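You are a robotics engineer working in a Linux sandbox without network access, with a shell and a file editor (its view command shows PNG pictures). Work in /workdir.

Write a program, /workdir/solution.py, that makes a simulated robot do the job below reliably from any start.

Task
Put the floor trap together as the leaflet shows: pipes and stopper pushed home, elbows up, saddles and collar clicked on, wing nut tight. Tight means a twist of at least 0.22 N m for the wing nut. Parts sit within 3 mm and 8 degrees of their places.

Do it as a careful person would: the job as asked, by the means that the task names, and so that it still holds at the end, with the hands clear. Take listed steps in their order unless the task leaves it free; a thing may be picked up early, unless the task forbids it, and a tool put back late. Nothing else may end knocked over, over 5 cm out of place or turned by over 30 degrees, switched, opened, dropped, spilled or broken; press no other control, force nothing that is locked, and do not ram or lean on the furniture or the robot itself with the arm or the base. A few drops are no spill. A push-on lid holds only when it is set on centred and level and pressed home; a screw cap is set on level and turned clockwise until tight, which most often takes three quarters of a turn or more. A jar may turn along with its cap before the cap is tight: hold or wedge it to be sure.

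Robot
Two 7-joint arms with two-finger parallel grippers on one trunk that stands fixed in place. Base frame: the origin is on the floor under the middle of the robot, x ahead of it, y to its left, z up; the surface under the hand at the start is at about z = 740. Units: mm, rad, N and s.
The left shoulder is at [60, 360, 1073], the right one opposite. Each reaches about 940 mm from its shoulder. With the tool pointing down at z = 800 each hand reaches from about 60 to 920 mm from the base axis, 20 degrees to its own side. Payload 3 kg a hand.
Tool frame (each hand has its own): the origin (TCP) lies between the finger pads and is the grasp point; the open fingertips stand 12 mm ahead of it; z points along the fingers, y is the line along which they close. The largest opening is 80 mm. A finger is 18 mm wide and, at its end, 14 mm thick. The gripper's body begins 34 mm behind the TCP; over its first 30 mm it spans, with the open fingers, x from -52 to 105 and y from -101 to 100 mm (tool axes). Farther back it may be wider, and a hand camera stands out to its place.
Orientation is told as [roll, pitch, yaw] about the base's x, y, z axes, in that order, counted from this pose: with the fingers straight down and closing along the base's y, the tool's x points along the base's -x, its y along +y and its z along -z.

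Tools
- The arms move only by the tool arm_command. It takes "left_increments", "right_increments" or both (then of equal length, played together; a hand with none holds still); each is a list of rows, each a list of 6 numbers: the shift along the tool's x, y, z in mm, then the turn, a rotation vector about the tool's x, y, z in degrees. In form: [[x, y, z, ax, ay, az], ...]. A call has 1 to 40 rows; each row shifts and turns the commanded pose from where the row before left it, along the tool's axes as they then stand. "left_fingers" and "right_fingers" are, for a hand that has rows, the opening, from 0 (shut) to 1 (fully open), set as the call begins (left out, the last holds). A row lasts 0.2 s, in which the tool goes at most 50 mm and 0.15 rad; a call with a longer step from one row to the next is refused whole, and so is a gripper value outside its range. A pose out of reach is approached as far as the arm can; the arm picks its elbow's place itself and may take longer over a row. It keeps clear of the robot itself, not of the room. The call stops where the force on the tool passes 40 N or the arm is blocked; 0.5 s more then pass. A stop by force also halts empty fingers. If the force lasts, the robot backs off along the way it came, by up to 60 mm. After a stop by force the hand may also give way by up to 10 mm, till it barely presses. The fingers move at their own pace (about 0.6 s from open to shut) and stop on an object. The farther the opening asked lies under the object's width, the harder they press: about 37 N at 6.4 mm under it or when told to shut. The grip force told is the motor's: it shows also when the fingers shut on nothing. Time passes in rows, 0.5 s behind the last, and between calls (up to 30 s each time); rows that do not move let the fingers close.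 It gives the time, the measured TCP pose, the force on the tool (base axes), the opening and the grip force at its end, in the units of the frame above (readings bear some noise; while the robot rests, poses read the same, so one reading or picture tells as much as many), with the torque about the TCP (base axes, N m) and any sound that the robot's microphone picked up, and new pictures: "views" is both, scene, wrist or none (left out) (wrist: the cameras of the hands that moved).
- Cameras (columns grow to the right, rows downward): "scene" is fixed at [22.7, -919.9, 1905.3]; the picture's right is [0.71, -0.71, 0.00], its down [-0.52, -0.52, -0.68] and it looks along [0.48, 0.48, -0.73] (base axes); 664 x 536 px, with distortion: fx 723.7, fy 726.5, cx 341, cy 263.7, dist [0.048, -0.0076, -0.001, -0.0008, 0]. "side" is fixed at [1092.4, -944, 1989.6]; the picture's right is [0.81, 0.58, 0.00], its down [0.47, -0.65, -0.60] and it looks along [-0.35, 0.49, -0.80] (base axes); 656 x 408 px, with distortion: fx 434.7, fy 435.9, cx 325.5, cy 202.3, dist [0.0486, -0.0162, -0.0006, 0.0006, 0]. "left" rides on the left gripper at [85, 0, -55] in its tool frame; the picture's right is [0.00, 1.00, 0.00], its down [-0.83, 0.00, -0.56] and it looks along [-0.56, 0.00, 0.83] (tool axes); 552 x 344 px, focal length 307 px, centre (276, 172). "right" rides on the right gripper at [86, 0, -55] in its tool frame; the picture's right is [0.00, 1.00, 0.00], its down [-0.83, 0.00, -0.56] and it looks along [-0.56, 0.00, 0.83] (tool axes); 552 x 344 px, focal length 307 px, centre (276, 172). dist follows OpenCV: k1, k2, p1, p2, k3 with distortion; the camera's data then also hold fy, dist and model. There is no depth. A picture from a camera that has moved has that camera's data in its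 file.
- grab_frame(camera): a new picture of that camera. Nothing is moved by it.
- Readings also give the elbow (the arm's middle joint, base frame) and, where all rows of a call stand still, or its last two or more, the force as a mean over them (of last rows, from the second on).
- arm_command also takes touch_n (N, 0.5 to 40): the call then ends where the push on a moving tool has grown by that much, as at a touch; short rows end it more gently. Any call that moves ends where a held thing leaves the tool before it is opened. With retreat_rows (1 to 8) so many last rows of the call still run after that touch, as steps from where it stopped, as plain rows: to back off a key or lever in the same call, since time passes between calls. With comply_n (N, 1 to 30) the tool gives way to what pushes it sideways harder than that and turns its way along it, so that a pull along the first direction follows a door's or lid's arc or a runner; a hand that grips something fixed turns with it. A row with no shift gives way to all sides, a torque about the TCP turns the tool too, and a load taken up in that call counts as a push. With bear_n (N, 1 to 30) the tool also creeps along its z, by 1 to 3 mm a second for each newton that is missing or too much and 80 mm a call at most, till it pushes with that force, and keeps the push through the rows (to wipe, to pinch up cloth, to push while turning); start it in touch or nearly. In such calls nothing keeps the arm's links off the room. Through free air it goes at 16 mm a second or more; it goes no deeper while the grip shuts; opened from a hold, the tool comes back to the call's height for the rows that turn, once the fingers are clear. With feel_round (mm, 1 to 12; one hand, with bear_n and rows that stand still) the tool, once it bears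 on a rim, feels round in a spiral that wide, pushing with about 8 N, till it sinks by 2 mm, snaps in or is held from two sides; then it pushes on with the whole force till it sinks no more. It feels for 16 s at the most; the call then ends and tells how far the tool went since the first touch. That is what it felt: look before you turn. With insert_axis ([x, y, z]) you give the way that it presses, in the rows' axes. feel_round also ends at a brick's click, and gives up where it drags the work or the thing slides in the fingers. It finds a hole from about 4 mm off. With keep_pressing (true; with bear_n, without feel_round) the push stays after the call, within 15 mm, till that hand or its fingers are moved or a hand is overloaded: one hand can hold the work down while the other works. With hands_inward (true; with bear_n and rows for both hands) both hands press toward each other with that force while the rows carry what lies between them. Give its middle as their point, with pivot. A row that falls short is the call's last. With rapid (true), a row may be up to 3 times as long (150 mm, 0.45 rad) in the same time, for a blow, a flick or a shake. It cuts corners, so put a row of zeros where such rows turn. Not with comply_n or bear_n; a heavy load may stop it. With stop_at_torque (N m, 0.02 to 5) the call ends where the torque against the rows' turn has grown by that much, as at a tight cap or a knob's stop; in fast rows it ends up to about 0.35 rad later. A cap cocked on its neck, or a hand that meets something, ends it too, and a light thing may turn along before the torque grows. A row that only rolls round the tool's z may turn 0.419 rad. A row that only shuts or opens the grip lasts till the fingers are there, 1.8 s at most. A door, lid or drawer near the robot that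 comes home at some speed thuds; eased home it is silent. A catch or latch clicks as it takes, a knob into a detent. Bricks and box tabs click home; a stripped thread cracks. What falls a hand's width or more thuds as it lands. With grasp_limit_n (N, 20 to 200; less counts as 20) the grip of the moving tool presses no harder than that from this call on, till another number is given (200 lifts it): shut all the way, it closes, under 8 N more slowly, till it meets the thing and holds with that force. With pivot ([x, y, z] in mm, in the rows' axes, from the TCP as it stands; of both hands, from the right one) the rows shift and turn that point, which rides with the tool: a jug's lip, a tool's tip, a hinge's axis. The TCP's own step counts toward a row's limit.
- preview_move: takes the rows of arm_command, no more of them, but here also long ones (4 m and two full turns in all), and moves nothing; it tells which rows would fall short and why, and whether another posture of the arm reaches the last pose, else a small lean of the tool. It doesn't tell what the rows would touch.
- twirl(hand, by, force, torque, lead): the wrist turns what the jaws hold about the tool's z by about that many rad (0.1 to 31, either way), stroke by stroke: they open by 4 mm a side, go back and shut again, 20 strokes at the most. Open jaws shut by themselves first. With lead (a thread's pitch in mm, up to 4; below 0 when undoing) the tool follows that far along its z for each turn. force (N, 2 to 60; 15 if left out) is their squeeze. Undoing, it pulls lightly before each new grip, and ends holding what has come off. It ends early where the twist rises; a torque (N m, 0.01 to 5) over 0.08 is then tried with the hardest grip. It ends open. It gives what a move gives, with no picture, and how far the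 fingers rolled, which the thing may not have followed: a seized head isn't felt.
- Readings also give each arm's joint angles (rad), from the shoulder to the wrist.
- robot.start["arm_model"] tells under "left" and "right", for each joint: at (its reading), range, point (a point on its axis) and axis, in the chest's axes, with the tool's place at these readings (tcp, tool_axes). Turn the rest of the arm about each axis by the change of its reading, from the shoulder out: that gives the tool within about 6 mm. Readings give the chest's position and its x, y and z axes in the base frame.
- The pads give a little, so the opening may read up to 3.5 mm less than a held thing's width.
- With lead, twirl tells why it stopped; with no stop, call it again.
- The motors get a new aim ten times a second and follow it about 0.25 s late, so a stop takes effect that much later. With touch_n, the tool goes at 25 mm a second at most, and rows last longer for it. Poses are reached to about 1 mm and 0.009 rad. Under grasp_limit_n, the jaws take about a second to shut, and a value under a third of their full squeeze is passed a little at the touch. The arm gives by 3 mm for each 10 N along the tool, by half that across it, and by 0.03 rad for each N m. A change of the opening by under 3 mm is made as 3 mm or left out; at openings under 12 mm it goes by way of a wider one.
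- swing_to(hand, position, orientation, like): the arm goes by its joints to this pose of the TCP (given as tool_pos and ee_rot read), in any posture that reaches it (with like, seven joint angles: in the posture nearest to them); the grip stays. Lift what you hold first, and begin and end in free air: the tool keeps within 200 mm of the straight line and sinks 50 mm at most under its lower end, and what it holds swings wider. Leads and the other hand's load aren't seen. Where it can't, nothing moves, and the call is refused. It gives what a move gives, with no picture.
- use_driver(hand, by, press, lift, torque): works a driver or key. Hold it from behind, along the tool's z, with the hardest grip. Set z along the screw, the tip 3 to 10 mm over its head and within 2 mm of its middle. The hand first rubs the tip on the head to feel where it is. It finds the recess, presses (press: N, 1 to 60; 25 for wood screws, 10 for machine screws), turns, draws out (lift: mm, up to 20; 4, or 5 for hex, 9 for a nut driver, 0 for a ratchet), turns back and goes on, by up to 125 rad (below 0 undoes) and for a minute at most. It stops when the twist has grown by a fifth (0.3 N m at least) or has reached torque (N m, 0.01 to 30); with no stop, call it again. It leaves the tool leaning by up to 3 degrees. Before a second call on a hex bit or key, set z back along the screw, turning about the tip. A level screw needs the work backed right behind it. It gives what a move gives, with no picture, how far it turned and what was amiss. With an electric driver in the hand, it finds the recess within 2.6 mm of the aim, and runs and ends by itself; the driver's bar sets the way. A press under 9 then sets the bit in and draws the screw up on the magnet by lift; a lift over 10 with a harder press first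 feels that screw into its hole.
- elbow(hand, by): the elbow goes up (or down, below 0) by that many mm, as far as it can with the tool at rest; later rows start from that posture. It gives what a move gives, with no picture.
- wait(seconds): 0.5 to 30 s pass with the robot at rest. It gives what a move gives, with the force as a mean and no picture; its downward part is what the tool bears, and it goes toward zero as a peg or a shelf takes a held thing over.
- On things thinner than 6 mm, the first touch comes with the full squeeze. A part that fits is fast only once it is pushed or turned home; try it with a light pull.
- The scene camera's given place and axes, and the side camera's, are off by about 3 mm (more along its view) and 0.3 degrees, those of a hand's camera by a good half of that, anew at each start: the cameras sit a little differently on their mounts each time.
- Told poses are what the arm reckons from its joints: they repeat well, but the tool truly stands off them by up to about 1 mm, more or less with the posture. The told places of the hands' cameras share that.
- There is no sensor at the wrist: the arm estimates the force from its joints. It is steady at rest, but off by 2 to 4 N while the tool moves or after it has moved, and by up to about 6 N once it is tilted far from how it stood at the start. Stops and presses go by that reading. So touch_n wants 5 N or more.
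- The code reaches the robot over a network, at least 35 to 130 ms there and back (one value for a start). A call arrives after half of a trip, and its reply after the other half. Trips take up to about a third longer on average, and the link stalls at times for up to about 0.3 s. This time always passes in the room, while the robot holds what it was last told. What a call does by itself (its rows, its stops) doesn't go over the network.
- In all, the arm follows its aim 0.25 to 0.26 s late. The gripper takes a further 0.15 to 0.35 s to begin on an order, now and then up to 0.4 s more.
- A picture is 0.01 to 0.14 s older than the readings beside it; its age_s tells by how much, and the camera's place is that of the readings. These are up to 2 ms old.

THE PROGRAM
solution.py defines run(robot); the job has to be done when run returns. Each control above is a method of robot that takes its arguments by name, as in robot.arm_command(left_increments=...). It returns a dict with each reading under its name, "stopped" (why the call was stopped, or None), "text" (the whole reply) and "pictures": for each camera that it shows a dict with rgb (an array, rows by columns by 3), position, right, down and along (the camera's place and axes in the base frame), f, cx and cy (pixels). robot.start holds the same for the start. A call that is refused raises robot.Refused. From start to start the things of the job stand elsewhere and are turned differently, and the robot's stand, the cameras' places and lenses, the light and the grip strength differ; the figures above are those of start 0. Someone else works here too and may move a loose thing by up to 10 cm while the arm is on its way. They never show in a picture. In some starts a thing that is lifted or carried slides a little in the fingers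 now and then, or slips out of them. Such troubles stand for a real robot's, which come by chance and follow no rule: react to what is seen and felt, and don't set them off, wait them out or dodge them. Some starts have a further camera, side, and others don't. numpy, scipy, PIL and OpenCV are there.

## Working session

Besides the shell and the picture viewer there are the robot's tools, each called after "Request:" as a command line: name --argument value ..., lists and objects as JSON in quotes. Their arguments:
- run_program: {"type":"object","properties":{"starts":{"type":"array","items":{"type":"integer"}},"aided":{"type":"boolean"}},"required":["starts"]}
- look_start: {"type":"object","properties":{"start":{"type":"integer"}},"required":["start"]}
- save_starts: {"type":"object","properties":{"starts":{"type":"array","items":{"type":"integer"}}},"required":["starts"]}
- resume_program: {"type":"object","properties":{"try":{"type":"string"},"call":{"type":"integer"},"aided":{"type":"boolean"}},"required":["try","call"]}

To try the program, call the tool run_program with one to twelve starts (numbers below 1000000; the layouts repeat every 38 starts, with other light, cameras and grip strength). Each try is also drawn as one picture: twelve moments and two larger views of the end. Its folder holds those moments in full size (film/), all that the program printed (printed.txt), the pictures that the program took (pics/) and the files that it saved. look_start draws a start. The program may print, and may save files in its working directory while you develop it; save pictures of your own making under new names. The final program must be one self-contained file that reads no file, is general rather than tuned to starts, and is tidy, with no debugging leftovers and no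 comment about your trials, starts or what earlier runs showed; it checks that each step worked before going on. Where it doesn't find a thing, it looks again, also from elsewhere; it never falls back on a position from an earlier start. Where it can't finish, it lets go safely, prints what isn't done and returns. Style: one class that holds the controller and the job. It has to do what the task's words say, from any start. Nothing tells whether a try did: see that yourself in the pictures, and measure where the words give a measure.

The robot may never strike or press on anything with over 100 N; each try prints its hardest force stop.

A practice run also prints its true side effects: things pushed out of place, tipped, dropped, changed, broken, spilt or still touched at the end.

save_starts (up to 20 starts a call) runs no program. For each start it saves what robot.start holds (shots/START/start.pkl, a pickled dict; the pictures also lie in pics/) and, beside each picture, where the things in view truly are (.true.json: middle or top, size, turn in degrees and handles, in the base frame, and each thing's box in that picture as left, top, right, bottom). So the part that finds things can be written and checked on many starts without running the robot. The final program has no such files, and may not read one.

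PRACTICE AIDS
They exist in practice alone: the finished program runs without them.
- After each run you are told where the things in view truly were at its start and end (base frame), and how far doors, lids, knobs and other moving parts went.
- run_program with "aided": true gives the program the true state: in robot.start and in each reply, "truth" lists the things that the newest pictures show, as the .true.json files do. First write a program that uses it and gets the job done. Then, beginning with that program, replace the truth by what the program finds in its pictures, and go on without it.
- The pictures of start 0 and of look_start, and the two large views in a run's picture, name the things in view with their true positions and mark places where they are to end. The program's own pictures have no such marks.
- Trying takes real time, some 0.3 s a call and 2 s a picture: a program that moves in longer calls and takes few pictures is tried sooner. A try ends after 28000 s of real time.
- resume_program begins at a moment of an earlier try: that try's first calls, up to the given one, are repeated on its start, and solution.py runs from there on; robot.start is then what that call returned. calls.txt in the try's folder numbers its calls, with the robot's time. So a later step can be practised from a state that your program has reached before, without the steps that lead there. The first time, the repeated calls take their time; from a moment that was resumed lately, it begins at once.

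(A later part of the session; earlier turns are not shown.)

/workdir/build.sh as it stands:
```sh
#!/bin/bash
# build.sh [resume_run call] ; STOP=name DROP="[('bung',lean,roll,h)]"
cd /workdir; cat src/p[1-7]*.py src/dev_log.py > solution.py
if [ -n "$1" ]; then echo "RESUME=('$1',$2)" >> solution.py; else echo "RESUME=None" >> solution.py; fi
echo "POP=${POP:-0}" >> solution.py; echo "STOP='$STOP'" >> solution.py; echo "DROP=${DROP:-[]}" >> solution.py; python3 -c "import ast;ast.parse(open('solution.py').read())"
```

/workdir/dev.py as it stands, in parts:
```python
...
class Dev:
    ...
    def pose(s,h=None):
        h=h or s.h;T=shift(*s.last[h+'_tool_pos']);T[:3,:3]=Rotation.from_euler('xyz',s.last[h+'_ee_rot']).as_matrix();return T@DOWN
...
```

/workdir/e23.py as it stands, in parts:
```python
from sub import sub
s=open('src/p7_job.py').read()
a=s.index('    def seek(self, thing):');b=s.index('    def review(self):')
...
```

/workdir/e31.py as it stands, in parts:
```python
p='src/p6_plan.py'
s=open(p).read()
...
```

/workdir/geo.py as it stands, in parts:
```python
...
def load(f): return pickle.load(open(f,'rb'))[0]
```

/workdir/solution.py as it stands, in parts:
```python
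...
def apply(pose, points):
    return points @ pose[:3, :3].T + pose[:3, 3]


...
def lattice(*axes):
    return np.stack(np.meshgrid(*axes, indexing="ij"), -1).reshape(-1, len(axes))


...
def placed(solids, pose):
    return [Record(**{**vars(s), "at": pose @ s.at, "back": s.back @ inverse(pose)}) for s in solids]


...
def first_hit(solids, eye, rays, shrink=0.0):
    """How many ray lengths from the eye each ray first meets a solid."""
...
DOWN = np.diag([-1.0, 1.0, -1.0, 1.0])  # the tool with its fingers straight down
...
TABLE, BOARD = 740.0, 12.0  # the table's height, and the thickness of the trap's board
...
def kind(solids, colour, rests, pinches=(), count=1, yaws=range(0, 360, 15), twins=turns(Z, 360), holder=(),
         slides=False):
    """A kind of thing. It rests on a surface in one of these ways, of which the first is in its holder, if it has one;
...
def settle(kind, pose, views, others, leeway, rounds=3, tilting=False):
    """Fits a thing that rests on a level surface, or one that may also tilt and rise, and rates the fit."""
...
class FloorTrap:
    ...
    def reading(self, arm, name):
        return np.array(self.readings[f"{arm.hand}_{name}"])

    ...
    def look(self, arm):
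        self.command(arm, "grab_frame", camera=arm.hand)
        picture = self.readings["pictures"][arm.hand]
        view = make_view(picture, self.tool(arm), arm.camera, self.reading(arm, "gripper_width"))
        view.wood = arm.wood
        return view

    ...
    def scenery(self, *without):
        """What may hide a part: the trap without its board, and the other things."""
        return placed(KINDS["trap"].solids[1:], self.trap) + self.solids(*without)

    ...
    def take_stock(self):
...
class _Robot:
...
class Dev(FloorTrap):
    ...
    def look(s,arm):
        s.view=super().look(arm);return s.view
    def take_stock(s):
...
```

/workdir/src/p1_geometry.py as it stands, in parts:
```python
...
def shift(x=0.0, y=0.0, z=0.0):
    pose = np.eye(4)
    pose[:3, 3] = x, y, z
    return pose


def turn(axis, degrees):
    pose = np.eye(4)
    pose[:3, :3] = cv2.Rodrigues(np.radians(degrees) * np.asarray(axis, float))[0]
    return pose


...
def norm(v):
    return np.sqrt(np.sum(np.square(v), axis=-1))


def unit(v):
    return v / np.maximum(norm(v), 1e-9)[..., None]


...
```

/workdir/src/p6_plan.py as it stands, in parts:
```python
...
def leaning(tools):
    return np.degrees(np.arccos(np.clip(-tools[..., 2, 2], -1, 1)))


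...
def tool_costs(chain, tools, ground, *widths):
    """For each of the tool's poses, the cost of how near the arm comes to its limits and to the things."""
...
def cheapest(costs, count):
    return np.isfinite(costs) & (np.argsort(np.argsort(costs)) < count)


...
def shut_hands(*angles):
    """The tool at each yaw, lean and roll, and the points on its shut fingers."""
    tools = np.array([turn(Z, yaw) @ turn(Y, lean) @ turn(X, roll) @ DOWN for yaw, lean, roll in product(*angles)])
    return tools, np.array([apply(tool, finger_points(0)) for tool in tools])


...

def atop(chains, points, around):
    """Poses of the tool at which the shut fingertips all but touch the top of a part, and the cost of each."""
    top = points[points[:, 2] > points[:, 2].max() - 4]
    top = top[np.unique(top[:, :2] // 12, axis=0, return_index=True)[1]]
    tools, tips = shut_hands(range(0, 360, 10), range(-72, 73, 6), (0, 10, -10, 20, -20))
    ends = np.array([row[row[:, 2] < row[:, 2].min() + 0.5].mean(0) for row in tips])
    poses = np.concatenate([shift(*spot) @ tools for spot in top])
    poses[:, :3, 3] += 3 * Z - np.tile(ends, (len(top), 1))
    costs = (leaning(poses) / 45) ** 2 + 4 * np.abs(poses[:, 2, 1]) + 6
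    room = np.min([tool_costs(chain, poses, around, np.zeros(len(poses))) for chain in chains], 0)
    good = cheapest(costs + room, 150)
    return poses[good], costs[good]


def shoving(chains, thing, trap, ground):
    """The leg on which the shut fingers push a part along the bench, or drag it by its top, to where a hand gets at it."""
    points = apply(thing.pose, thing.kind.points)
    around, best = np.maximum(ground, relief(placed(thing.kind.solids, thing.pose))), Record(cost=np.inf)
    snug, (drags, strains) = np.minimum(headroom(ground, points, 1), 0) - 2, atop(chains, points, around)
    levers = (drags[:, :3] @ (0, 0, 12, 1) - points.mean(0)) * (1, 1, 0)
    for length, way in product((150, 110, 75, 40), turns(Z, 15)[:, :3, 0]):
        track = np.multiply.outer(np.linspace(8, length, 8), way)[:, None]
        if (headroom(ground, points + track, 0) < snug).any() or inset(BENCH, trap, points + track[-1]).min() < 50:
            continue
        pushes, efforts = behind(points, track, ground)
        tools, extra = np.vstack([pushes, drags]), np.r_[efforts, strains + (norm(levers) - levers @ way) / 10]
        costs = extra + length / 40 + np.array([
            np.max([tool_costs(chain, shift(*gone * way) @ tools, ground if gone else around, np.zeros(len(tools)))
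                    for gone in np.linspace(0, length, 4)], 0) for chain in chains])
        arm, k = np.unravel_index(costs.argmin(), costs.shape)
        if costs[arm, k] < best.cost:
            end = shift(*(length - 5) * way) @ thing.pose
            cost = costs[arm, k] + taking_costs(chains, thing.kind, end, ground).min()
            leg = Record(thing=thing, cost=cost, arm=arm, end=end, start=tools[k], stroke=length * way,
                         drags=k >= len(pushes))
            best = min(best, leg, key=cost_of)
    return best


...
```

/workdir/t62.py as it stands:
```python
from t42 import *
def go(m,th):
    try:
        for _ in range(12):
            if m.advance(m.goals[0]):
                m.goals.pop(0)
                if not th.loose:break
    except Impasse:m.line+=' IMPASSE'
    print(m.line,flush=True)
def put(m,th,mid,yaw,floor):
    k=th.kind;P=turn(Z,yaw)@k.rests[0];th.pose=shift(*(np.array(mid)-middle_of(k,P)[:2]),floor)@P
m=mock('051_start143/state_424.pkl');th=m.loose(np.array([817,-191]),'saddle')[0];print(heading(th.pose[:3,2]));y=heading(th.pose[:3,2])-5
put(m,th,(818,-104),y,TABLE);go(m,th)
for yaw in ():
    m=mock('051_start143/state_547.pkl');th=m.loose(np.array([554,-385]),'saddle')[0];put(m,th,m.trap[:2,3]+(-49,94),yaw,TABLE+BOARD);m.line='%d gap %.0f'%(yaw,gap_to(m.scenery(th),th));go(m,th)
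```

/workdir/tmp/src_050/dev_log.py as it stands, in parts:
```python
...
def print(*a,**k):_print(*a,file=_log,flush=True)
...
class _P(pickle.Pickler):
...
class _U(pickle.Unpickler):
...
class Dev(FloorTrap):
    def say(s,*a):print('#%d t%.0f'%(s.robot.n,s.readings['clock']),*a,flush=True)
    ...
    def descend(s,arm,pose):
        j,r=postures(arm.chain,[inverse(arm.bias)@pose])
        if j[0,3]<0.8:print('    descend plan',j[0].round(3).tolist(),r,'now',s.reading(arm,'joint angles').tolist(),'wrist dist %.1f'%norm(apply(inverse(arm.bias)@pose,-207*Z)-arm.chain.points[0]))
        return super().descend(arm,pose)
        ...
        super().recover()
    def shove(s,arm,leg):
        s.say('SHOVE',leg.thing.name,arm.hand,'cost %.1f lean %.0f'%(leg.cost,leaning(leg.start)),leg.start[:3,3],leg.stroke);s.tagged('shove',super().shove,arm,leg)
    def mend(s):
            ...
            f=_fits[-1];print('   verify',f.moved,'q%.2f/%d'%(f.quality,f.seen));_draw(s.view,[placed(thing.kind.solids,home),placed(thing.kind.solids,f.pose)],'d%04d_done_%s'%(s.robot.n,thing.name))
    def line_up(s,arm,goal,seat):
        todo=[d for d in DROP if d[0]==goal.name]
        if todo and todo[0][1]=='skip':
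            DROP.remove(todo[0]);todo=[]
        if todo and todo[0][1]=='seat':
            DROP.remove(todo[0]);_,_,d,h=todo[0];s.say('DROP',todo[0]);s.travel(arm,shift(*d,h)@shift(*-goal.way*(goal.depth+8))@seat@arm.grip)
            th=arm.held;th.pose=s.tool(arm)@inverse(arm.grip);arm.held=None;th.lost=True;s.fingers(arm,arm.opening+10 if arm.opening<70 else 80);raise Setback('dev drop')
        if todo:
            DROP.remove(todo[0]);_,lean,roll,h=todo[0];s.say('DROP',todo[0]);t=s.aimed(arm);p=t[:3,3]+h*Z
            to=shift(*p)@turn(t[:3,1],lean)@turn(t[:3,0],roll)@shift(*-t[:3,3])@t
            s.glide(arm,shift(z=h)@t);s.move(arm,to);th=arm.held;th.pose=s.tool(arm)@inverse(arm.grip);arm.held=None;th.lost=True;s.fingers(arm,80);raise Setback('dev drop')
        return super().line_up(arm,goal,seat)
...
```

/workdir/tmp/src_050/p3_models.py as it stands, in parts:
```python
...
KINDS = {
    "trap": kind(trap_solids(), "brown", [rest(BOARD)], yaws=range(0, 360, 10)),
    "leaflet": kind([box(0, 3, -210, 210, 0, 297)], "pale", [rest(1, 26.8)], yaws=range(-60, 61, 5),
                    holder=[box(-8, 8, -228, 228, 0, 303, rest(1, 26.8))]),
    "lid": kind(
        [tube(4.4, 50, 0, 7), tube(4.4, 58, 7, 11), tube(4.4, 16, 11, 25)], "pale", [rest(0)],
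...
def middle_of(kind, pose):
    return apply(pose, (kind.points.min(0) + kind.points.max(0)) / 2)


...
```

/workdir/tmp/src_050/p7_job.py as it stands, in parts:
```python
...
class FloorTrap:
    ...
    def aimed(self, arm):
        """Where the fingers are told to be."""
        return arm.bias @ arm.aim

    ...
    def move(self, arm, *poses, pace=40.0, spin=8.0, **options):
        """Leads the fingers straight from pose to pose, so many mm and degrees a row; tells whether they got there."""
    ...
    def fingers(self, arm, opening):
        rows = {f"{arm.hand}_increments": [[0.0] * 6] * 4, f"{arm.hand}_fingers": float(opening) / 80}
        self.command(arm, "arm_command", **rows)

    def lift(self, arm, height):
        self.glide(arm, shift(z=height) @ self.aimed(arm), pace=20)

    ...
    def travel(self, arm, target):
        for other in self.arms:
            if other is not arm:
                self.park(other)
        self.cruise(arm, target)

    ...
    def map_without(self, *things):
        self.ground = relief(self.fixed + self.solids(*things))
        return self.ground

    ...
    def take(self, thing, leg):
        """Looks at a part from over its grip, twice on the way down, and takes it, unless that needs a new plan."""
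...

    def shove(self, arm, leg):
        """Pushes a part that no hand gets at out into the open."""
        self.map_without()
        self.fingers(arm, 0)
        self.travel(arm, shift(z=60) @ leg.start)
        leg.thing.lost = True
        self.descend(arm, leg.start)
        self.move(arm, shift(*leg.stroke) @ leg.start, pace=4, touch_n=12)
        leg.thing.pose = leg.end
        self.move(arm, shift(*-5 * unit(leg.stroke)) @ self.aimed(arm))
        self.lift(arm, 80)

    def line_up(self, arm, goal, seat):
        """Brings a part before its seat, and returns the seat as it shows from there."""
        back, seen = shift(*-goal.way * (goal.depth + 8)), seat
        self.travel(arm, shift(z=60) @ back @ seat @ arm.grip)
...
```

```bash
cd /workdir && python3 - <<'E'
p='src/p7_job.py'
s=open(p).read()
a=s[s.index('    def shove('):s.index('    def line_up(')]
b='''    def shove(self, arm, leg):
        """Pushes or drags a part that no hand gets at out into the open."""
        self.map_without()
        self.fingers(arm, 0)
        self.travel(arm, shift(z=60) @ leg.start)
        leg.thing.lost = True
        self.descend(arm, leg.start)
        if leg.drags and not self.move(arm, shift(z=-9) @ leg.start, pace=1, touch_n=5):
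            self.move(arm, shift(z=-2.5) @ self.aimed(arm))
        self.move(arm, shift(*leg.stroke) @ self.aimed(arm), pace=4, touch_n=15)
        leg.thing.pose = leg.end
        self.move(arm, shift(*5 * (Z if leg.drags else -unit(leg.stroke))) @ self.aimed(arm))
        self.lift(arm, 80)

'''
s=s.replace(a,b);open(p,'w').write(s)
p='src/dev_log.py'
s=open(p).read()
s=s.replace("s.say('SHOVE',","s.say('SHOVE',leg.drags,");open(p,'w').write(s)
E
cat > t64.py <<'E'
exec(open('t62.py').read().split("m=mock")[0])
import os
from lab import _P
d=_U(open('runs/051_start143/state_547.pkl','rb')).load()
for t in d['things']:
    if t.loose:print(t.name,middle_of(t.kind,t.pose).round())
th=[t for t in d['things'] if t.loose and t.name=='saddle'][0];k=th.kind;th.pose=shift(818,-104,740)@turn(Z,78)@shift(-29)@k.rests[0];th.lost=True
b=min((t for t in d['things'] if t.name=='bung'),key=lambda t:min(norm(t.pose[:2,3]-p) for p in ((800,75),(904,192)))<5);b.pose=shift(619,159,740)@turn(Z,3)
os.makedirs('runs/fake143',exist_ok=True);_P(open('runs/fake143/state_474.pkl','wb')).dump(d)
E
tail -22 lab.py | head -30; python3 t64.py && STOP=bung ./build.sh fake143 474
```

```text
    return [at(y,k.rests[0],(0,0,0))]
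def true_trap(things):
    b=[t for t in things if t['name']=='siphon baffle'][0];return shift(b['centre'][0]-87,b['centre'][1]+275,752)
def draw(v,models,scale=2,others=()):
    im=cv2.resize(np.clip(v.rgb-12,0,255).astype(np.uint8)[...,::-1],None,fx=scale,fy=scale,interpolation=cv2.INTER_CUBIC)
    for m in models:
        e=visible_edges(v,m,others)
        for p,w in zip(e.pixels,e.weights): cv2.circle(im,tuple(((p+.5)*scale*16-8).astype(int)),12,(0,255,0) if w>.5 else (255,128,0),-1,cv2.LINE_AA,4)
    return im
def calibrated(s):
    st,V,things=survey(s);cal=pickle.load(open('/workdir/tmp/cal.pkl','rb'))
    for v in V:v.pose=v.told@nudge(cal[s,v.hand][0])
    return st,V,things,{h:cal[s,h][1] for h in('left','right')}
class _U(pickle.Unpickler):
    def persistent_load(self,n):return KINDS[n]
def load_views(f):
    V,things,trap=_U(open('/workdir/runs/'+f,'rb')).load()
    for v in V:
        v.rgb=v.rgb.astype(np.float32)+12;v.slopes=[cv2.Sobel(v.rgb,-1,dx,1-dx,scale=0.125) for dx in (1,0)]
    return V,things,trap
def load_state(f):
    s=FloorTrap.__new__(FloorTrap);vars(s).update(_U(open('/workdir/runs/'+f,'rb')).load());s.chains=[a.chain for a in s.arms];s.map_without();return sTraceback (most recent call last):
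  File "/workdir/t64.py", line 3, in <module>
    from lab import _P
ImportError: cannot import name '_P' from 'lab' (/workdir/lab.py). Did you mean: '_U'?
```

```bash
cd /workdir && cat >> lab.py <<'E'

class _P(pickle.Pickler):
    def persistent_id(self,o):
        return next((n for n,k in KINDS.items() if k is o),None) if isinstance(o,Record) else None
E
python3 t64.py && STOP=bung ./build.sh fake143 474
```

```text
Traceback (most recent call last):
  File "/workdir/t64.py", line 4, in <module>
    d=_U(open('runs/051_start143/state_547.pkl','rb')).load()
      ^^
NameError: name '_U' is not defined. Did you mean: '_P'?
```

Request:
resume_program --try "runs/050_start143" --call 474

```text
start 143: the program ran to its end; ended at 2096 s after 564 calls; force stops 0; side effects: none; picture: runs/052_start143/film.png
truly, at the start (base frame, mm): test bung middle [800.0, 75.0, 756.0], turned 37.0 degrees; test bung middle [787.0, -29.0, 756.0], turned 139.0 degrees; test bung middle [904.0, 192.0, 756.0], turned 47.0 degrees; siphon baffle middle [732.0, -355.0, 787.0], turned -90.0 degrees; sealing lid middle [621.0, -544.0, 752.0], turned 139.0 degrees; inlet branch middle [522.0, 261.0, 777.0], turned -173.0 degrees; pipe saddle middle [817.0, -191.0, 748.0], turned 83.0 degrees; inlet branch middle [602.0, 268.0, 777.0], turned 178.0 degrees; pipe saddle middle [553.0, -385.0, 748.0], turned -2.0 degrees; inlet branch middle [688.0, 181.0, 777.0], turned 170.0 degrees; pipe saddle middle [826.0, -285.0, 748.0], turned 174.0 degrees; blanking stopper middle [774.0, 195.0, 763.0], turned 172.0 degrees; outlet pipe middle [768.0, 295.0, 772.0], turned -180.0 degrees; riser collar middle [890.0, -481.0, 759.0], turned 38.0 degrees; wing nut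 middle [479.0, -511.0, 750.0], turned 112.0 degrees
truly, at the end (base frame, mm): test bung middle [800.0, 75.0, 756.0], turned 37.0 degrees; test bung middle [619.0, 159.0, 757.0], turned 3.0 degrees; test bung middle [904.0, 192.0, 756.0], turned 47.0 degrees; siphon baffle middle [669.0, -80.0, 830.0], turned 90.0 degrees; sealing lid middle [621.0, -544.0, 752.0], turned 139.0 degrees; inlet branch middle [548.0, -150.0, 791.0], turned -54.0 degrees; pipe saddle middle [818.0, -104.0, 748.0], turned 78.0 degrees; inlet branch middle [682.0, 34.0, 791.0], turned 162.0 degrees; pipe saddle middle [677.0, 18.0, 784.0], turned -108.0 degrees; inlet branch middle [682.0, -194.0, 791.0], turned 18.0 degrees; pipe saddle middle [677.0, -178.0, 784.0], turned -72.0 degrees; blanking stopper middle [580.0, -33.0, 777.0], turned -126.0 degrees; outlet pipe middle [754.0, -80.0, 814.0], turned 90.0 degrees; riser collar middle [890.0, -481.0, 759.0], turned 38.0 degrees; wing nut middle [479.0, -511.0, 750.0], turned 112.0 degrees
```

```bash
cd /workdir; sed -i 's/from lab import _P/from lab import _P,_U/' t64.py && python3 t64.py && STOP=bung ./build.sh fake143 474 && tail -4 solution.py
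```

```text
lid [ 621. -544.  752.]
collar [ 890. -481.  759.]
bung [620. 160. 756.]
bung [800.  75. 756.]
bung [905. 192. 756.]
saddle [ 554. -385.  748.]
nut [ 480. -511.  750.]
RESUME=('fake143',474)
POP=0
STOP='bung'
DROP=[]
```

Request:
resume_program --try "runs/050_start143" --call 474

```text
start 143: the program ran to its end; ended at 1628 s after 255 calls; force stops 0; side effects: none; picture: runs/053_start143/film.png
truly, at the start (base frame, mm): test bung middle [800.0, 75.0, 756.0], turned 37.0 degrees; test bung middle [787.0, -29.0, 756.0], turned 139.0 degrees; test bung middle [904.0, 192.0, 756.0], turned 47.0 degrees; siphon baffle middle [732.0, -355.0, 787.0], turned -90.0 degrees; sealing lid middle [621.0, -544.0, 752.0], turned 139.0 degrees; inlet branch middle [522.0, 261.0, 777.0], turned -173.0 degrees; pipe saddle middle [817.0, -191.0, 748.0], turned 83.0 degrees; inlet branch middle [602.0, 268.0, 777.0], turned 178.0 degrees; pipe saddle middle [553.0, -385.0, 748.0], turned -2.0 degrees; inlet branch middle [688.0, 181.0, 777.0], turned 170.0 degrees; pipe saddle middle [826.0, -285.0, 748.0], turned 174.0 degrees; blanking stopper middle [774.0, 195.0, 763.0], turned 172.0 degrees; outlet pipe middle [768.0, 295.0, 772.0], turned -180.0 degrees; riser collar middle [890.0, -481.0, 759.0], turned 38.0 degrees; wing nut middle [479.0, -511.0, 750.0], turned 112.0 degrees
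truly, at the end (base frame, mm): test bung middle [800.0, 75.0, 756.0], turned 37.0 degrees; test bung middle [619.0, 159.0, 757.0], turned 3.0 degrees; test bung middle [904.0, 192.0, 756.0], turned 47.0 degrees; siphon baffle middle [669.0, -80.0, 830.0], turned 90.0 degrees; sealing lid middle [621.0, -544.0, 752.0], turned 139.0 degrees; inlet branch middle [548.0, -150.0, 791.0], turned -54.0 degrees; pipe saddle middle [562.0, -141.0, 784.0], turned -144.0 degrees; inlet branch middle [682.0, 34.0, 791.0], turned 162.0 degrees; pipe saddle middle [677.0, 18.0, 784.0], turned -108.0 degrees; inlet branch middle [682.0, -194.0, 791.0], turned 18.0 degrees; pipe saddle middle [677.0, -178.0, 784.0], turned -72.0 degrees; blanking stopper middle [580.0, -33.0, 777.0], turned -126.0 degrees; outlet pipe middle [754.0, -80.0, 814.0], turned 90.0 degrees; riser collar middle [890.0, -481.0, 759.0], turned 38.0 degrees; wing nut middle [479.0, -511.0, 750.0], turned 112.0 degrees; leaflet middle [979.0, -80.0, 873.0], turned -90.0 degrees
```

```bash
cd /workdir; cut -c1-170 runs/053_start143/log.txt | grep -vE "held|seat " | head -50
```

```text
   grab keys ['stopped', 'text', 'taken', 'pictures']
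#493 t926 search saddle 4 0.94[ 819 -105  747][-1. -0. -0.]
#493 t926 seek saddle [ 819. -105.  747.] tilt 0
#493 t926 SHOVE True saddle right cost 13.4 lean 12 [ 844.2 -128.9  771.2] [  -0. -110.    0.]
   #494 shove r [ 860.6 -140.3  981.3] F[ 0 -1  0] T-0.02 w0.0  
   #495 shove r [ 844.1 -128.8  839.6] F[ 0 -1 -2] T0.01 w0.0  
   #496 shove r [ 844.  -129.7  839.9] F[0 0 0] T-0.07 w0.0  
   #497 shove r [ 844.7 -129.1  831.8] F[0 1 0] T-0.05 w0.0  
   #498 shove r [ 844.6 -129.   771.6] F[ 0  0 -1] T0.12 w0.0  
   #499 shove r [ 844.9 -129.   770.8] F[ 0  0 -1] T0.03 w0.0 row 7 (right): F changed by as much as was asked; the commanded pose now lies on the row's line, as far alon
   #500 shove r [ 844.  -129.8  770.5] F[1 1 3] T0.06 w0.0  
   #501 shove r [ 844.3 -239.5  767.8] F[-1  1  0] T0.05 w0.0  
   #502 shove r [ 844.2 -239.1  772.4] F[ 1  0 -1] T-0.04 w0.0  
   #503 shove r [ 843.8 -239.   852.8] F[0 0 0] T-0.09 w0.0  
#518 t1004 search saddle 4 0.86[ 815 -108  748][ 1.  0. -0.]
#518 t1004 seek saddle [ 815. -108.  748.] tilt 1
#518 t1004 SHOVE True saddle right cost 14.2 lean 12 [ 844.1 -129.7  771.8] [  -0. -110.    0.]
   #519 shove r [ 859.2 -239.   982.3] F[ 0  0 -1] T-0.04 w0.0  
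   #520 shove r [ 845.  -128.8  840.7] F[ 1  0 -1] T-0.02 w0.0  
   #521 shove r [ 844.  -130.3  840.6] F[ 0 -2 -1] T-0.22 w0.0  
   #522 shove r [ 844.3 -130.   833.2] F[ 0  0 -1] T-0.05 w0.0  
   #523 shove r [ 844.4 -129.8  772.5] F[-1  0  0] T-0.10 w0.0  
   #524 shove r [ 844.5 -129.9  770.5] F[2 0 1] T-0.12 w0.0 row 7 (right): F changed by as much as was asked; the commanded pose now lies on the row's line, as far along 
   #525 shove r [ 845.2 -129.9  770.3] F[1 0 3] T-0.11 w0.0  
   #526 shove r [ 844.  -240.3  767.6] F[1 0 0] T-0.02 w0.0  
   #527 shove r [ 843.9 -240.2  772.1] F[ 0  0 -1] T-0.06 w0.0  
   #528 shove r [ 844.5 -240.2  852.6] F[ 0  0 -1] T-0.15 w0.0  
#542 t1082 search saddle 4 0.87[ 814 -114  748][-1. -0. -0.]
#542 t1082 seek saddle [ 814. -114.  748.] tilt 1
#542 t1082 SHOVE True saddle right cost 14.2 lean 12 [ 845.7 -133.   771.6] [ -0. -75.   0.]
   #543 shove r [ 855.  -242.4  982.6] F[1 0 0] T-0.07 w0.0  
   #544 shove r [ 845.5 -132.5  840.4] F[-1  0 -1] T-0.01 w0.0  
   #545 shove r [ 846.1 -132.8  841.1] F[ 0  0 -1] T-0.21 w0.0  
   #546 shove r [ 845.4 -133.3  831.8] F[ 1  1 -2] T-0.17 w0.0  
    descend plan [0.236, 1.291, 0.045, 0.798, 0.128, 0.914, 0.165] [ True] now [0.236, 1.152, 0.038, 0.897, 0.129, 0.956, 0.175] wrist dist 794.1
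   #547 shove r [ 845.5 -133.4  772.3] F[0 0 0] T0.07 w0.0  
   #548 shove r [ 846.6 -133.1  770.6] F[0 0 0] T0.04 w0.0 row 7 (right): F changed by as much as was asked; the commanded pose now lies on the row's line, as far along  
   #549 shove r [ 846.4 -132.8  770.2] F[ 1 -1  4] T0.01 w0.0  
   #550 shove r [ 845.7 -207.2  766.9] F[1 0 0] T0.02 w0.0  
   #551 shove r [ 845.9 -207.7  772.1] F[ 1  0 -1] T0.02 w0.0  
   #552 shove r [ 845.7 -208.4  852.7] F[ 0  0 -1] T-0.19 w0.0  
#567 t1158 search saddle 4 0.89[ 813 -117  748][-1. -0. -0.]
#567 t1158 seek saddle [ 813. -117.  748.] tilt 0
#567 t1158 SHOVE True saddle right cost 14.7 lean 36 [ 788.2 -135.2  776.1] [ -0. -75.   0.]
   #568 shove r [ 854.9 -214.5  982.6] F[ 0  0 -1] T-0.24 w0.0  
   #569 shove r [ 787.6 -135.5  869.3] F[-1  0  0] T-0.06 w0.0  
   #570 shove r [ 788.2 -136.   869.5] F[-2  0 -1] T-0.23 w0.0  
   #571 shove r [ 787.8 -135.2  836.8] F[-1 -1 -1] T0.01 w0.0  
   #572 shove r [ 787.9 -135.   776.3] F[-2  0 -1] T-0.13 w0.0  
   #573 shove r [ 789.1 -135.5  774.4] F[0 0 0] T0.05 w0.0 row 7 (right): F changed by as much as was asked; the commanded pose now lies on the row's line, as far along  
```

```bash
cd /workdir && cut -c1-130 runs/053_start143/log.txt | grep -vE "held|seat " | sed -n 51,100p; ls runs/053_start143/*.jpg | head; ls runs/053_start143/pics | grep png | tr '\n' ' '
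```

```text
   #574 shove r [ 788.5 -135.5  774. ] F[0 0 4] T0.10 w0.0  
   #575 shove r [ 788.4 -210.   771.4] F[ 0  0 -1] T0.10 w0.0  
   #576 shove r [ 789.  -210.7  776.7] F[0 1 0] T-0.13 w0.0  
   #577 shove r [ 788.1 -211.1  855.7] F[ 0  0 -2] T0.00 w0.0  
#592 t1235 search saddle 4 0.89[ 817 -119  748][-1. -0. -0.]
#592 t1235 seek saddle [ 817. -119.  748.] tilt 1
#592 t1235 SHOVE True saddle right cost 14.2 lean 16 [ 857.1 -139.8  772.2] [ -0. -75.   0.]
   #593 shove r [ 853.5 -218.4  982.2] F[ 0  0 -1] T-0.08 w0.0  
   #594 shove r [ 857.5 -138.5  841.9] F[1 0 0] T-0.05 w0.0  
   #595 shove r [ 856.6 -139.9  840.9] F[0 0 0] T-0.07 w0.0  
   #596 shove r [ 857.3 -139.7  832.8] F[ 1  1 -1] T0.08 w0.0  
   #597 shove r [ 857.  -139.6  771.8] F[ 0  0 -1] T0.06 w0.0  
   #598 shove r [ 858.3 -139.7  769.9] F[1 1 0] T-0.02 w0.0 row 8 (right): F changed by as much as was asked; the commanded pose n
   #599 shove r [ 857.6 -139.7  769.3] F[2 1 4] T0.01 w0.0  
   #600 shove r [ 856.9 -214.2  767.1] F[-1  0  1] T-0.07 w0.0  
   #601 shove r [ 857.1 -214.5  771.5] F[ 1 -1 -1] T-0.17 w0.0  
   #602 shove r [ 857.2 -215.   851.2] F[1 0 0] T-0.26 w0.0  
#617 t1314 search saddle 4 0.92[ 818 -122  748][ 1.  0. -0.]
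#617 t1314 seek saddle [ 818. -122.  748.] tilt 1
#617 t1314 SHOVE True saddle right cost 13.9 lean 16 [ 857.  -144.2  772.1] [ -0. -75.   0.]
   #618 shove r [ 858.4 -219.6  982.6] F[1 0 1] T-0.18 w0.0  
   #619 shove r [ 856.5 -144.1  840.7] F[ 1 -1  0] T0.13 w0.0  
   #620 shove r [ 857.1 -144.7  841.2] F[ 1  0 -1] T-0.07 w0.0  
   #621 shove r [ 857.9 -144.5  832.5] F[ 0  0 -1] T0.00 w0.0  
   #622 shove r [ 857.  -144.4  772.1] F[0 0 0] T0.24 w0.0  
   #623 shove r [ 858.1 -144.3  769.6] F[ 0 -1  2] T0.13 w0.0 row 7 (right): F changed by as much as was asked; the commanded pose
   #624 shove r [ 858.3 -143.9  768.9] F[ 2 -2  4] T0.09 w0.0  
   #625 shove r [ 857.3 -219.1  766.7] F[0 0 0] T0.00 w0.0  
   #626 shove r [ 857.4 -218.9  771.9] F[ 1 -1  0] T-0.13 w0.0  
   #627 shove r [ 857.2 -218.8  851. ] F[ 0 -1  0] T-0.10 w0.0  
#641 t1391 search saddle 4 0.92[ 819 -131  747][ 1.  0. -0.]
#641 t1391 seek saddle [ 819. -131.  747.] tilt 0
#641 t1391 SHOVE True saddle right cost 11.7 lean 12 [ 844.7 -158.6  771.1] [ -0. -75.   0.]
   #642 shove r [ 859.2 -222.7  982.1] F[ 1  0 -1] T-0.13 w0.0  
   #643 shove r [ 845.  -158.6  840.5] F[ 0  0 -1] T0.01 w0.0  
   #644 shove r [ 844.7 -158.2  841. ] F[ 0  1 -2] T-0.25 w0.0  
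   #645 shove r [ 844.8 -158.3  831.1] F[ 2  0 -1] T0.04 w0.0  
   #646 shove r [ 845.  -158.5  771.6] F[ 0  2 -1] T-0.21 w0.0  
   #647 shove r [ 845.2 -158.6  770.5] F[0 1 0] T-0.26 w0.0 row 6 (right): F changed by as much as was asked; the commanded pose n
   #648 shove r [ 845.4 -158.8  770.1] F[0 0 2] T-0.28 w0.0  
   #649 shove r [ 844.6 -234.3  767.4] F[ 0  0 -1] T0.00 w0.0  
   #650 shove r [ 844.5 -234.3  772.7] F[ 1  0 -1] T-0.10 w0.0  
   #651 shove r [ 844.3 -234.3  852.2] F[ 1  0 -1] T-0.14 w0.0  
#666 t1468 search saddle 4 0.92[ 815 -149  748][ 1.  0. -0.]
#666 t1468 seek saddle [ 815. -149.  748.] tilt 0
#666 t1468 TAKE saddle r [ 815. -149.  748.] cost 26.3 w16 lean 4>4 sw [ -8. -18.   0.] [ 495. -586.  748.]
   seen [-0.4 -0.2  0. ] q0.55 w 14.3
   #681 arm_command r [ 517.4 -562.5  757. ] F[-1  2  0] T0.07 w14.3 row 12 (right): F changed by as much as was asked; the comman
#684 t1527 TAKE saddle r [ 520. -600.  748.] cost 13.7 w28 lean 26>65 sw [0. 0. 0.] [ 520. -600.  740.]
   seen [ 4.4 -2.5 -0.7] q0.56 w 27.2
runs/053_start143/d0674_take_saddle.jpg
runs/053_start143/d0679_held_saddle.jpg
runs/053_start143/d0693_take_saddle.jpg
runs/053_start143/d0698_held_saddle.jpg
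runs/053_start143/d0712_take_saddle.jpg
runs/053_start143/d0716_held_saddle.jpg
runs/053_start143/d0718_held_saddle.jpg
533_right.png 537_right.png 541_right.png 545_right.png 560_right.png 563_right.png 567_right.png 571_right.png 586_right.png 589_right.png 592_right.png 596_right.png 611_right.png 614_right.png 618_right.png 622_right.png 637_right.png 640_right.png 644_right.png 648_right.png 663_right.png 666_right.png 670_right.png 674_right.png 689_right.png 692_right.png 695_right.png 699_right.png 714_right.png 717_right.png 721_right.png 725_right.png 730_right.png 732_right.png 739_right.png 749_right.png 751_right.png 758_right.png 769_right.png 771_right.png 777_right.png 779_right.png 
```

```bash
cd /workdir && ./build.sh fake143 474 && cat >> solution.py <<'E'
def run(robot):
    s=Dev(_Robot(robot));s.take_stock();arm=s.arms[0];lid=next(t for t in s.things if t.name=='lid');sign=1
    for depth,lean,roll,pace,w in ((2.5,0,0,4,0),(8,0,0,4,0),(8,0,0,1.5,0),(14,0,0,4,0),(8,20,0,4,0),(8,0,10,4,0),(3,0,10,1.5,0),(8,40,0,4,0)):
        s.map_without();s.fingers(arm,w);c=lid.pose[:3,3].copy()
        T,tips=shut_hands([90],[lean],[roll]);e=tips[0][tips[0][:,2]<tips[0][:,2].min()+.5].mean(0)
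        start=shift(*(c+[0,38*sign,11+3]-e))@T[0];start=start if lean<30 else shift(0,0,0)@start
        s.travel(arm,shift(z=60)@start);s.descend(arm,start)
        s.move(arm,shift(z=-9)@start,pace=1,touch_n=5);s.move(arm,shift(z=-depth)@s.aimed(arm));F=s.reading(arm,'wrist_force')
        s.move(arm,shift(y=30*sign)@s.aimed(arm),pace=pace);F2=s.reading(arm,'wrist_force');s.lift(arm,110)
        s.fingers(arm,80);s.travel(arm,shift(c[0],c[1],900)@DOWN);v=s.look(arm)
        f=max((settle(lid.kind,shift(y=d*sign)@lid.pose,[v],s.scenery(lid),5) for d in (0,10,20,30)),key=lambda f:f.score);lid.pose=f.pose
        print('RES',depth,lean,roll,pace,'F',F,F2,'moved',(lid.pose[:3,3]-c)*sign,'%.2f'%f.score)
        if lid.pose[1,3]>-480:sign=-1
E
python3 -c "import ast;ast.parse(open('solution.py').read())"
```

```text
(no output)
```

Request:
resume_program --try "runs/050_start143" --call 474

```text
start 143: the program ran to its end; ended at 1101 s after 104 calls; force stops 0; side effects: none; picture: runs/054_start143/film.png
truly, at the start (base frame, mm): test bung middle [800.0, 75.0, 756.0], turned 37.0 degrees; test bung middle [787.0, -29.0, 756.0], turned 139.0 degrees; test bung middle [904.0, 192.0, 756.0], turned 47.0 degrees; siphon baffle middle [732.0, -355.0, 787.0], turned -90.0 degrees; sealing lid middle [621.0, -544.0, 752.0], turned 139.0 degrees; inlet branch middle [522.0, 261.0, 777.0], turned -173.0 degrees; pipe saddle middle [817.0, -191.0, 748.0], turned 83.0 degrees; inlet branch middle [602.0, 268.0, 777.0], turned 178.0 degrees; pipe saddle middle [553.0, -385.0, 748.0], turned -2.0 degrees; inlet branch middle [688.0, 181.0, 777.0], turned 170.0 degrees; pipe saddle middle [826.0, -285.0, 748.0], turned 174.0 degrees; blanking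 stopper middle [774.0, 195.0, 763.0], turned 172.0 degrees; outlet pipe middle [768.0, 295.0, 772.0], turned -180.0 degrees; riser collar middle [890.0, -481.0, 759.0], turned 38.0 degrees; wing nut middle [479.0, -511.0, 750.0], turned 112.0 degrees
truly, at the end (base frame, mm): test bung middle [800.0, 75.0, 756.0], turned 37.0 degrees; test bung middle [619.0, 159.0, 757.0], turned 3.0 degrees; test bung middle [904.0, 192.0, 756.0], turned 47.0 degrees; sealing lid middle [624.0, -603.0, 752.0], turned 139.0 degrees; inlet branch middle [548.0, -150.0, 791.0], turned -54.0 degrees; pipe saddle middle [818.0, -104.0, 748.0], turned 78.0 degrees; inlet branch middle [682.0, 34.0, 791.0], turned 162.0 degrees; pipe saddle middle [677.0, 18.0, 784.0], turned -108.0 degrees; inlet branch middle [682.0, -194.0, 791.0], turned 18.0 degrees; pipe saddle middle [677.0, -178.0, 784.0], turned -72.0 degrees; blanking stopper middle [580.0, -33.0, 777.0], turned -126.0 degrees; outlet pipe middle [754.0, -80.0, 814.0], turned 90.0 degrees; riser collar middle [890.0, -481.0, 759.0], turned 38.0 degrees; wing nut middle [479.0, -511.0, 750.0], turned 112.0 degrees
```

```bash
cd /workdir; d=$(ls -d runs/*start143 | tail -1); echo $d; grep -E "RES|Error|Trace" $d/log.txt $d/printed.txt
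```

```text
runs/054_start143
runs/054_start143/log.txt:RES 2.5 0 0 4 F [-0.8  1.1  3.6] [-1.1 -1.3  4.3] moved [ 0.5 29.2  0. ] 1.22
runs/054_start143/log.txt:RES 8 0 0 4 F [-3.8  1.3 15.1] [-0.7 -0.4 13.6] moved [ 0.8 29.6  0. ] 1.21
runs/054_start143/log.txt:RES 8 0 0 1.5 F [-2.4  1.1 14.2] [ 0.3 -0.5 14.1] moved [-1.1 29.7  0. ] 1.23
runs/054_start143/log.txt:RES 14 0 0 4 F [-8.1  2.9 29.4] [-0.2  6.1 24.8] moved [-0.5 29.5 -0. ] 1.24
runs/054_start143/log.txt:RES 8 20 0 4 F [-4.8  0.6 16.9] [-0.9  3.4 15.3] moved [-0.5 29.8 -0. ] 1.23
runs/054_start143/log.txt:RES 8 0 10 4 F [-3.2  1.  16.2] [-0.1  5.5 14.3] moved [-0.5 29.7 -0. ] 1.21
runs/054_start143/log.txt:RES 3 0 10 1.5 F [-1.9  0.8  5.2] [-1.6  2.3  3.6] moved [-0.6 29.6 -0. ] 1.22
runs/054_start143/log.txt:RES 8 40 0 4 F [-1.6 -0.9 12. ] [-1.6  5.2 13.8] moved [-0.3 28.6 -0. ] 1.23
```

```bash
cd /workdir && python3 - <<'E'
p='src/p6_plan.py'
s=open(p).read()
a=s[s.index('def atop('):s.index('def shoving(')]
b='''def crests(thing):
    """Points spread over the top of a part, and how steeply it falls away around each."""
    points = apply(thing.pose, thing.kind.points)
    xs, ys = (np.arange(low - 4, high + 6, 2.0) for low, high in zip(points.min(0)[:2], points.max(0)))
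    spots, eye = lattice(xs, ys, [TABLE]), points.mean(0) + 1e5 * Z
    spots[:, 2] = eye[2] - (eye[2] - TABLE) * np.minimum(first_hit(placed(thing.kind.solids, thing.pose), eye, spots - eye), 1)
    falls = spots[:, 2] - cv2.erode(spots[:, 2].reshape(len(xs), -1), np.ones((5, 5))).ravel()
    high = [k for k in np.argsort(falls) if spots[k, 2] > spots[:, 2].max() - 2]
    spread = np.take(high, np.unique(spots[high, :2] // 10, axis=0, return_index=True)[1])
    return spots[spread], falls[spread]


def atop(chains, thing, around):
    """Poses of the tool at which the shut fingertips all but touch the top of a part, and the cost of each."""
    spots, falls = crests(thing)
    tools, tips = shut_hands(range(0, 360, 10), range(-72, 73, 6), (0, 10, -10, 20, -20))
    tools[:, :3, 3] = 4 * Z - [row[row[:, 2] < row[:, 2].min() + 0.5].mean(0) for row in tips]
    poses = np.concatenate([shift(*spot) @ tools for spot in spots])
    costs = 4 + np.repeat(np.minimum(falls, 10), len(tools)) + (leaning(poses) / 45) ** 2 + 4 * np.abs(poses[:, 2, 1])
    room = np.min([tool_costs(chain, poses, around, np.zeros(len(poses))) for chain in chains], 0)
    good = cheapest(costs + room, 150)
    return poses[good], costs[good]


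'''
s=s.replace(a,b).replace("atop(chains, points, around)","atop(chains, thing, around)")
s=s.replace("(norm(levers) - levers @ way) / 10","(norm(levers) - levers @ way) / 20")
open(p,'w').write(s)
p='src/p7_job.py'
s=open(p).read()
s=s.replace("shift(z=-9) @ leg.start, pace=1, touch_n=5):\n            self.move(arm, shift(z=-2.5)","shift(z=-10) @ leg.start, pace=1, touch_n=5):\n            self.move(arm, shift(z=-5)")
open(p,'w').write(s)
E
export OMP_NUM_THREADS=1; time python3 t62.py; STOP=bung ./build.sh fake143 474; tail -4 solution.py
```

```text
82.66281488487012
051_start143/state_424.pkl sad:r13(15>75) sad:r1(10>10) sad:r12(26>64) sad:l1(10>10) DRAGr13/20[   0 -110    0] sad:r17(0>0) sad:r14(26>64) sad:r1(10>10)
RESUME=('fake143',474)
POP=0
STOP='bung'
DROP=[]
real	0m19.205s
user	0m18.942s
sys	0m0.228s
```

Request:
resume_program --try "runs/050_start143" --call 474

```text
start 143: the program ran to its end; ended at 1410 s after 187 calls; force stops 0; side effects: none; picture: runs/055_start143/film.png
truly, at the start (base frame, mm): test bung middle [800.0, 75.0, 756.0], turned 37.0 degrees; test bung middle [787.0, -29.0, 756.0], turned 139.0 degrees; test bung middle [904.0, 192.0, 756.0], turned 47.0 degrees; siphon baffle middle [732.0, -355.0, 787.0], turned -90.0 degrees; sealing lid middle [621.0, -544.0, 752.0], turned 139.0 degrees; inlet branch middle [522.0, 261.0, 777.0], turned -173.0 degrees; pipe saddle middle [817.0, -191.0, 748.0], turned 83.0 degrees; inlet branch middle [602.0, 268.0, 777.0], turned 178.0 degrees; pipe saddle middle [553.0, -385.0, 748.0], turned -2.0 degrees; inlet branch middle [688.0, 181.0, 777.0], turned 170.0 degrees; pipe saddle middle [826.0, -285.0, 748.0], turned 174.0 degrees; blanking stopper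 middle [774.0, 195.0, 763.0], turned 172.0 degrees; outlet pipe middle [768.0, 295.0, 772.0], turned -180.0 degrees; riser collar middle [890.0, -481.0, 759.0], turned 38.0 degrees; wing nut middle [479.0, -511.0, 750.0], turned 112.0 degrees
truly, at the end (base frame, mm): test bung middle [800.0, 75.0, 756.0], turned 37.0 degrees; test bung middle [619.0, 159.0, 757.0], turned 3.0 degrees; test bung middle [904.0, 192.0, 756.0], turned 47.0 degrees; siphon baffle middle [669.0, -80.0, 830.0], turned 90.0 degrees; sealing lid middle [621.0, -544.0, 752.0], turned 139.0 degrees; inlet branch middle [548.0, -150.0, 791.0], turned -54.0 degrees; pipe saddle middle [562.0, -141.0, 784.0], turned -144.0 degrees; inlet branch middle [682.0, 34.0, 791.0], turned 162.0 degrees; pipe saddle middle [677.0, 18.0, 784.0], turned -108.0 degrees; inlet branch middle [682.0, -194.0, 791.0], turned 18.0 degrees; pipe saddle middle [677.0, -178.0, 784.0], turned -72.0 degrees; blanking stopper middle [580.0, -33.0, 777.0], turned -126.0 degrees; outlet pipe middle [754.0, -80.0, 814.0], turned 90.0 degrees; riser collar middle [890.0, -481.0, 759.0], turned 38.0 degrees; wing nut middle [479.0, -511.0, 750.0], turned 112.0 degrees; leaflet middle [979.0, -80.0, 873.0], turned -90.0 degrees
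```

```bash
cd /workdir; d=$(ls -d runs/*start143 | tail -1); echo $d; cut -c1-120 $d/log.txt | grep -vE "held|seat " | head -40
```

```text
runs/055_start143
   grab keys ['stopped', 'text', 'taken', 'pictures']
#493 t926 search saddle 4 0.91[ 819 -105  748][-1. -0. -0.]
#493 t926 seek saddle [ 819. -105.  748.] tilt 0
#493 t926 SHOVE True saddle right cost 13.1 lean 21 [ 849.2 -122.6  776.2] [  -0. -110.    0.]
   #494 shove r [ 860.3 -140.6  981.5] F[ 0 -1  0] T0.05 w0.0  
   #495 shove r [ 849.1 -122.8  844.7] F[ 0  0 -1] T-0.07 w0.0  
   #496 shove r [ 849.  -123.   844.6] F[ 0  0 -1] T-0.02 w0.0  
   #497 shove r [ 849.1 -122.3  836.5] F[0 0 0] T0.06 w0.0  
    descend plan [0.194, 1.301, 0.1, 0.789, 0.286, 0.897, 0.032] [ True] now [0.192, 1.159, 0.091, 0.895, 0.29, 0.93, 0.
   #498 shove r [ 848.6 -122.9  776.5] F[ 0 -1  0] T0.14 w0.0  
   #499 shove r [ 850.3 -122.4  773.4] F[0 0 0] T-0.05 w0.0 row 9 (right): F changed by as much as was asked; the comman
   #500 shove r [ 850.2 -122.7  772.3] F[ 0 -2  8] T-0.02 w0.0  
   #501 shove r [ 848.8 -232.1  767.5] F[ 0 -1  0] T0.04 w0.0  
   #502 shove r [ 849.4 -232.7  771.7] F[0 0 0] T-0.13 w0.0  
   #503 shove r [ 848.8 -232.7  852.6] F[-1 -1 -1] T-0.25 w0.0  
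#519 t1010 search saddle 4 0.88[ 816 -111  748][ 1.  0. -0.]
#519 t1010 seek saddle [ 816. -111.  748.] tilt 0
#519 t1010 SHOVE True saddle right cost 12.7 lean 16 [ 851.7 -124.7  775.1] [  -0. -150.    0.]
   #520 shove r [ 859.  -238.5  982.5] F[ 0 -1 -1] T-0.03 w0.0  
   #521 shove r [ 852.3 -124.5  843.7] F[0 1 0] T0.07 w0.0  
   #522 shove r [ 851.8 -124.7  843.8] F[0 0 0] T-0.05 w0.0  
   #523 shove r [ 852.  -124.6  835.6] F[-1  0  1] T0.09 w0.0  
   #524 shove r [ 851.5 -125.   775. ] F[ 1  0 -1] T0.15 w0.0  
   #525 shove r [ 852.8 -124.8  772.3] F[ 0 -2  1] T0.06 w0.0 row 8 (right): F changed by as much as was asked; the comm
   #526 shove r [ 852.8 -124.4  771.6] F[ 0 -2  7] T0.03 w0.0  
   #527 shove r [ 852.5 -274.1  767. ] F[ 1  0 -1] T-0.19 w0.0  
   #528 shove r [ 852.6 -274.3  771.9] F[ 0  0 -2] T-0.27 w0.0  
   #529 shove r [ 852.1 -274.4  851.4] F[ 2  0 -1] T-0.25 w0.0  
#543 t1092 search saddle 4 0.88[ 817 -121  747][ 1.  0. -0.]
#543 t1092 seek saddle [ 817. -121.  747.] tilt 1
#543 t1092 SHOVE True saddle right cost 13.2 lean 16 [ 856.  -130.8  775.2] [  -0. -110.    0.]
   #544 shove r [ 855.8 -281.2  983. ] F[ 0  0 -1] T-0.12 w0.0  
   #545 shove r [ 855.4 -130.4  844.9] F[1 0 0] T0.09 w0.0  
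   #546 shove r [ 856.4 -131.1  843.6] F[0 0 0] T-0.16 w0.0  
   #547 shove r [ 856.4 -130.7  835.7] F[ 0  0 -1] T0.12 w0.0  
   #548 shove r [ 855.7 -130.8  774.7] F[ 1  0 -1] T-0.10 w0.0  
   #549 shove r [ 856.5 -130.9  772.3] F[ 1 -1  0] T-0.06 w0.0 row 8 (right): F changed by as much as was asked; the com
   #550 shove r [ 857.5 -130.8  771.7] F[1 0 5] T-0.05 w0.0  
   #551 shove r [ 855.7 -241.   767.2] F[ 0 -1 -1] T-0.06 w0.0  
   #552 shove r [ 855.8 -240.9  771.5] F[1 0 1] T-0.17 w0.0  
```

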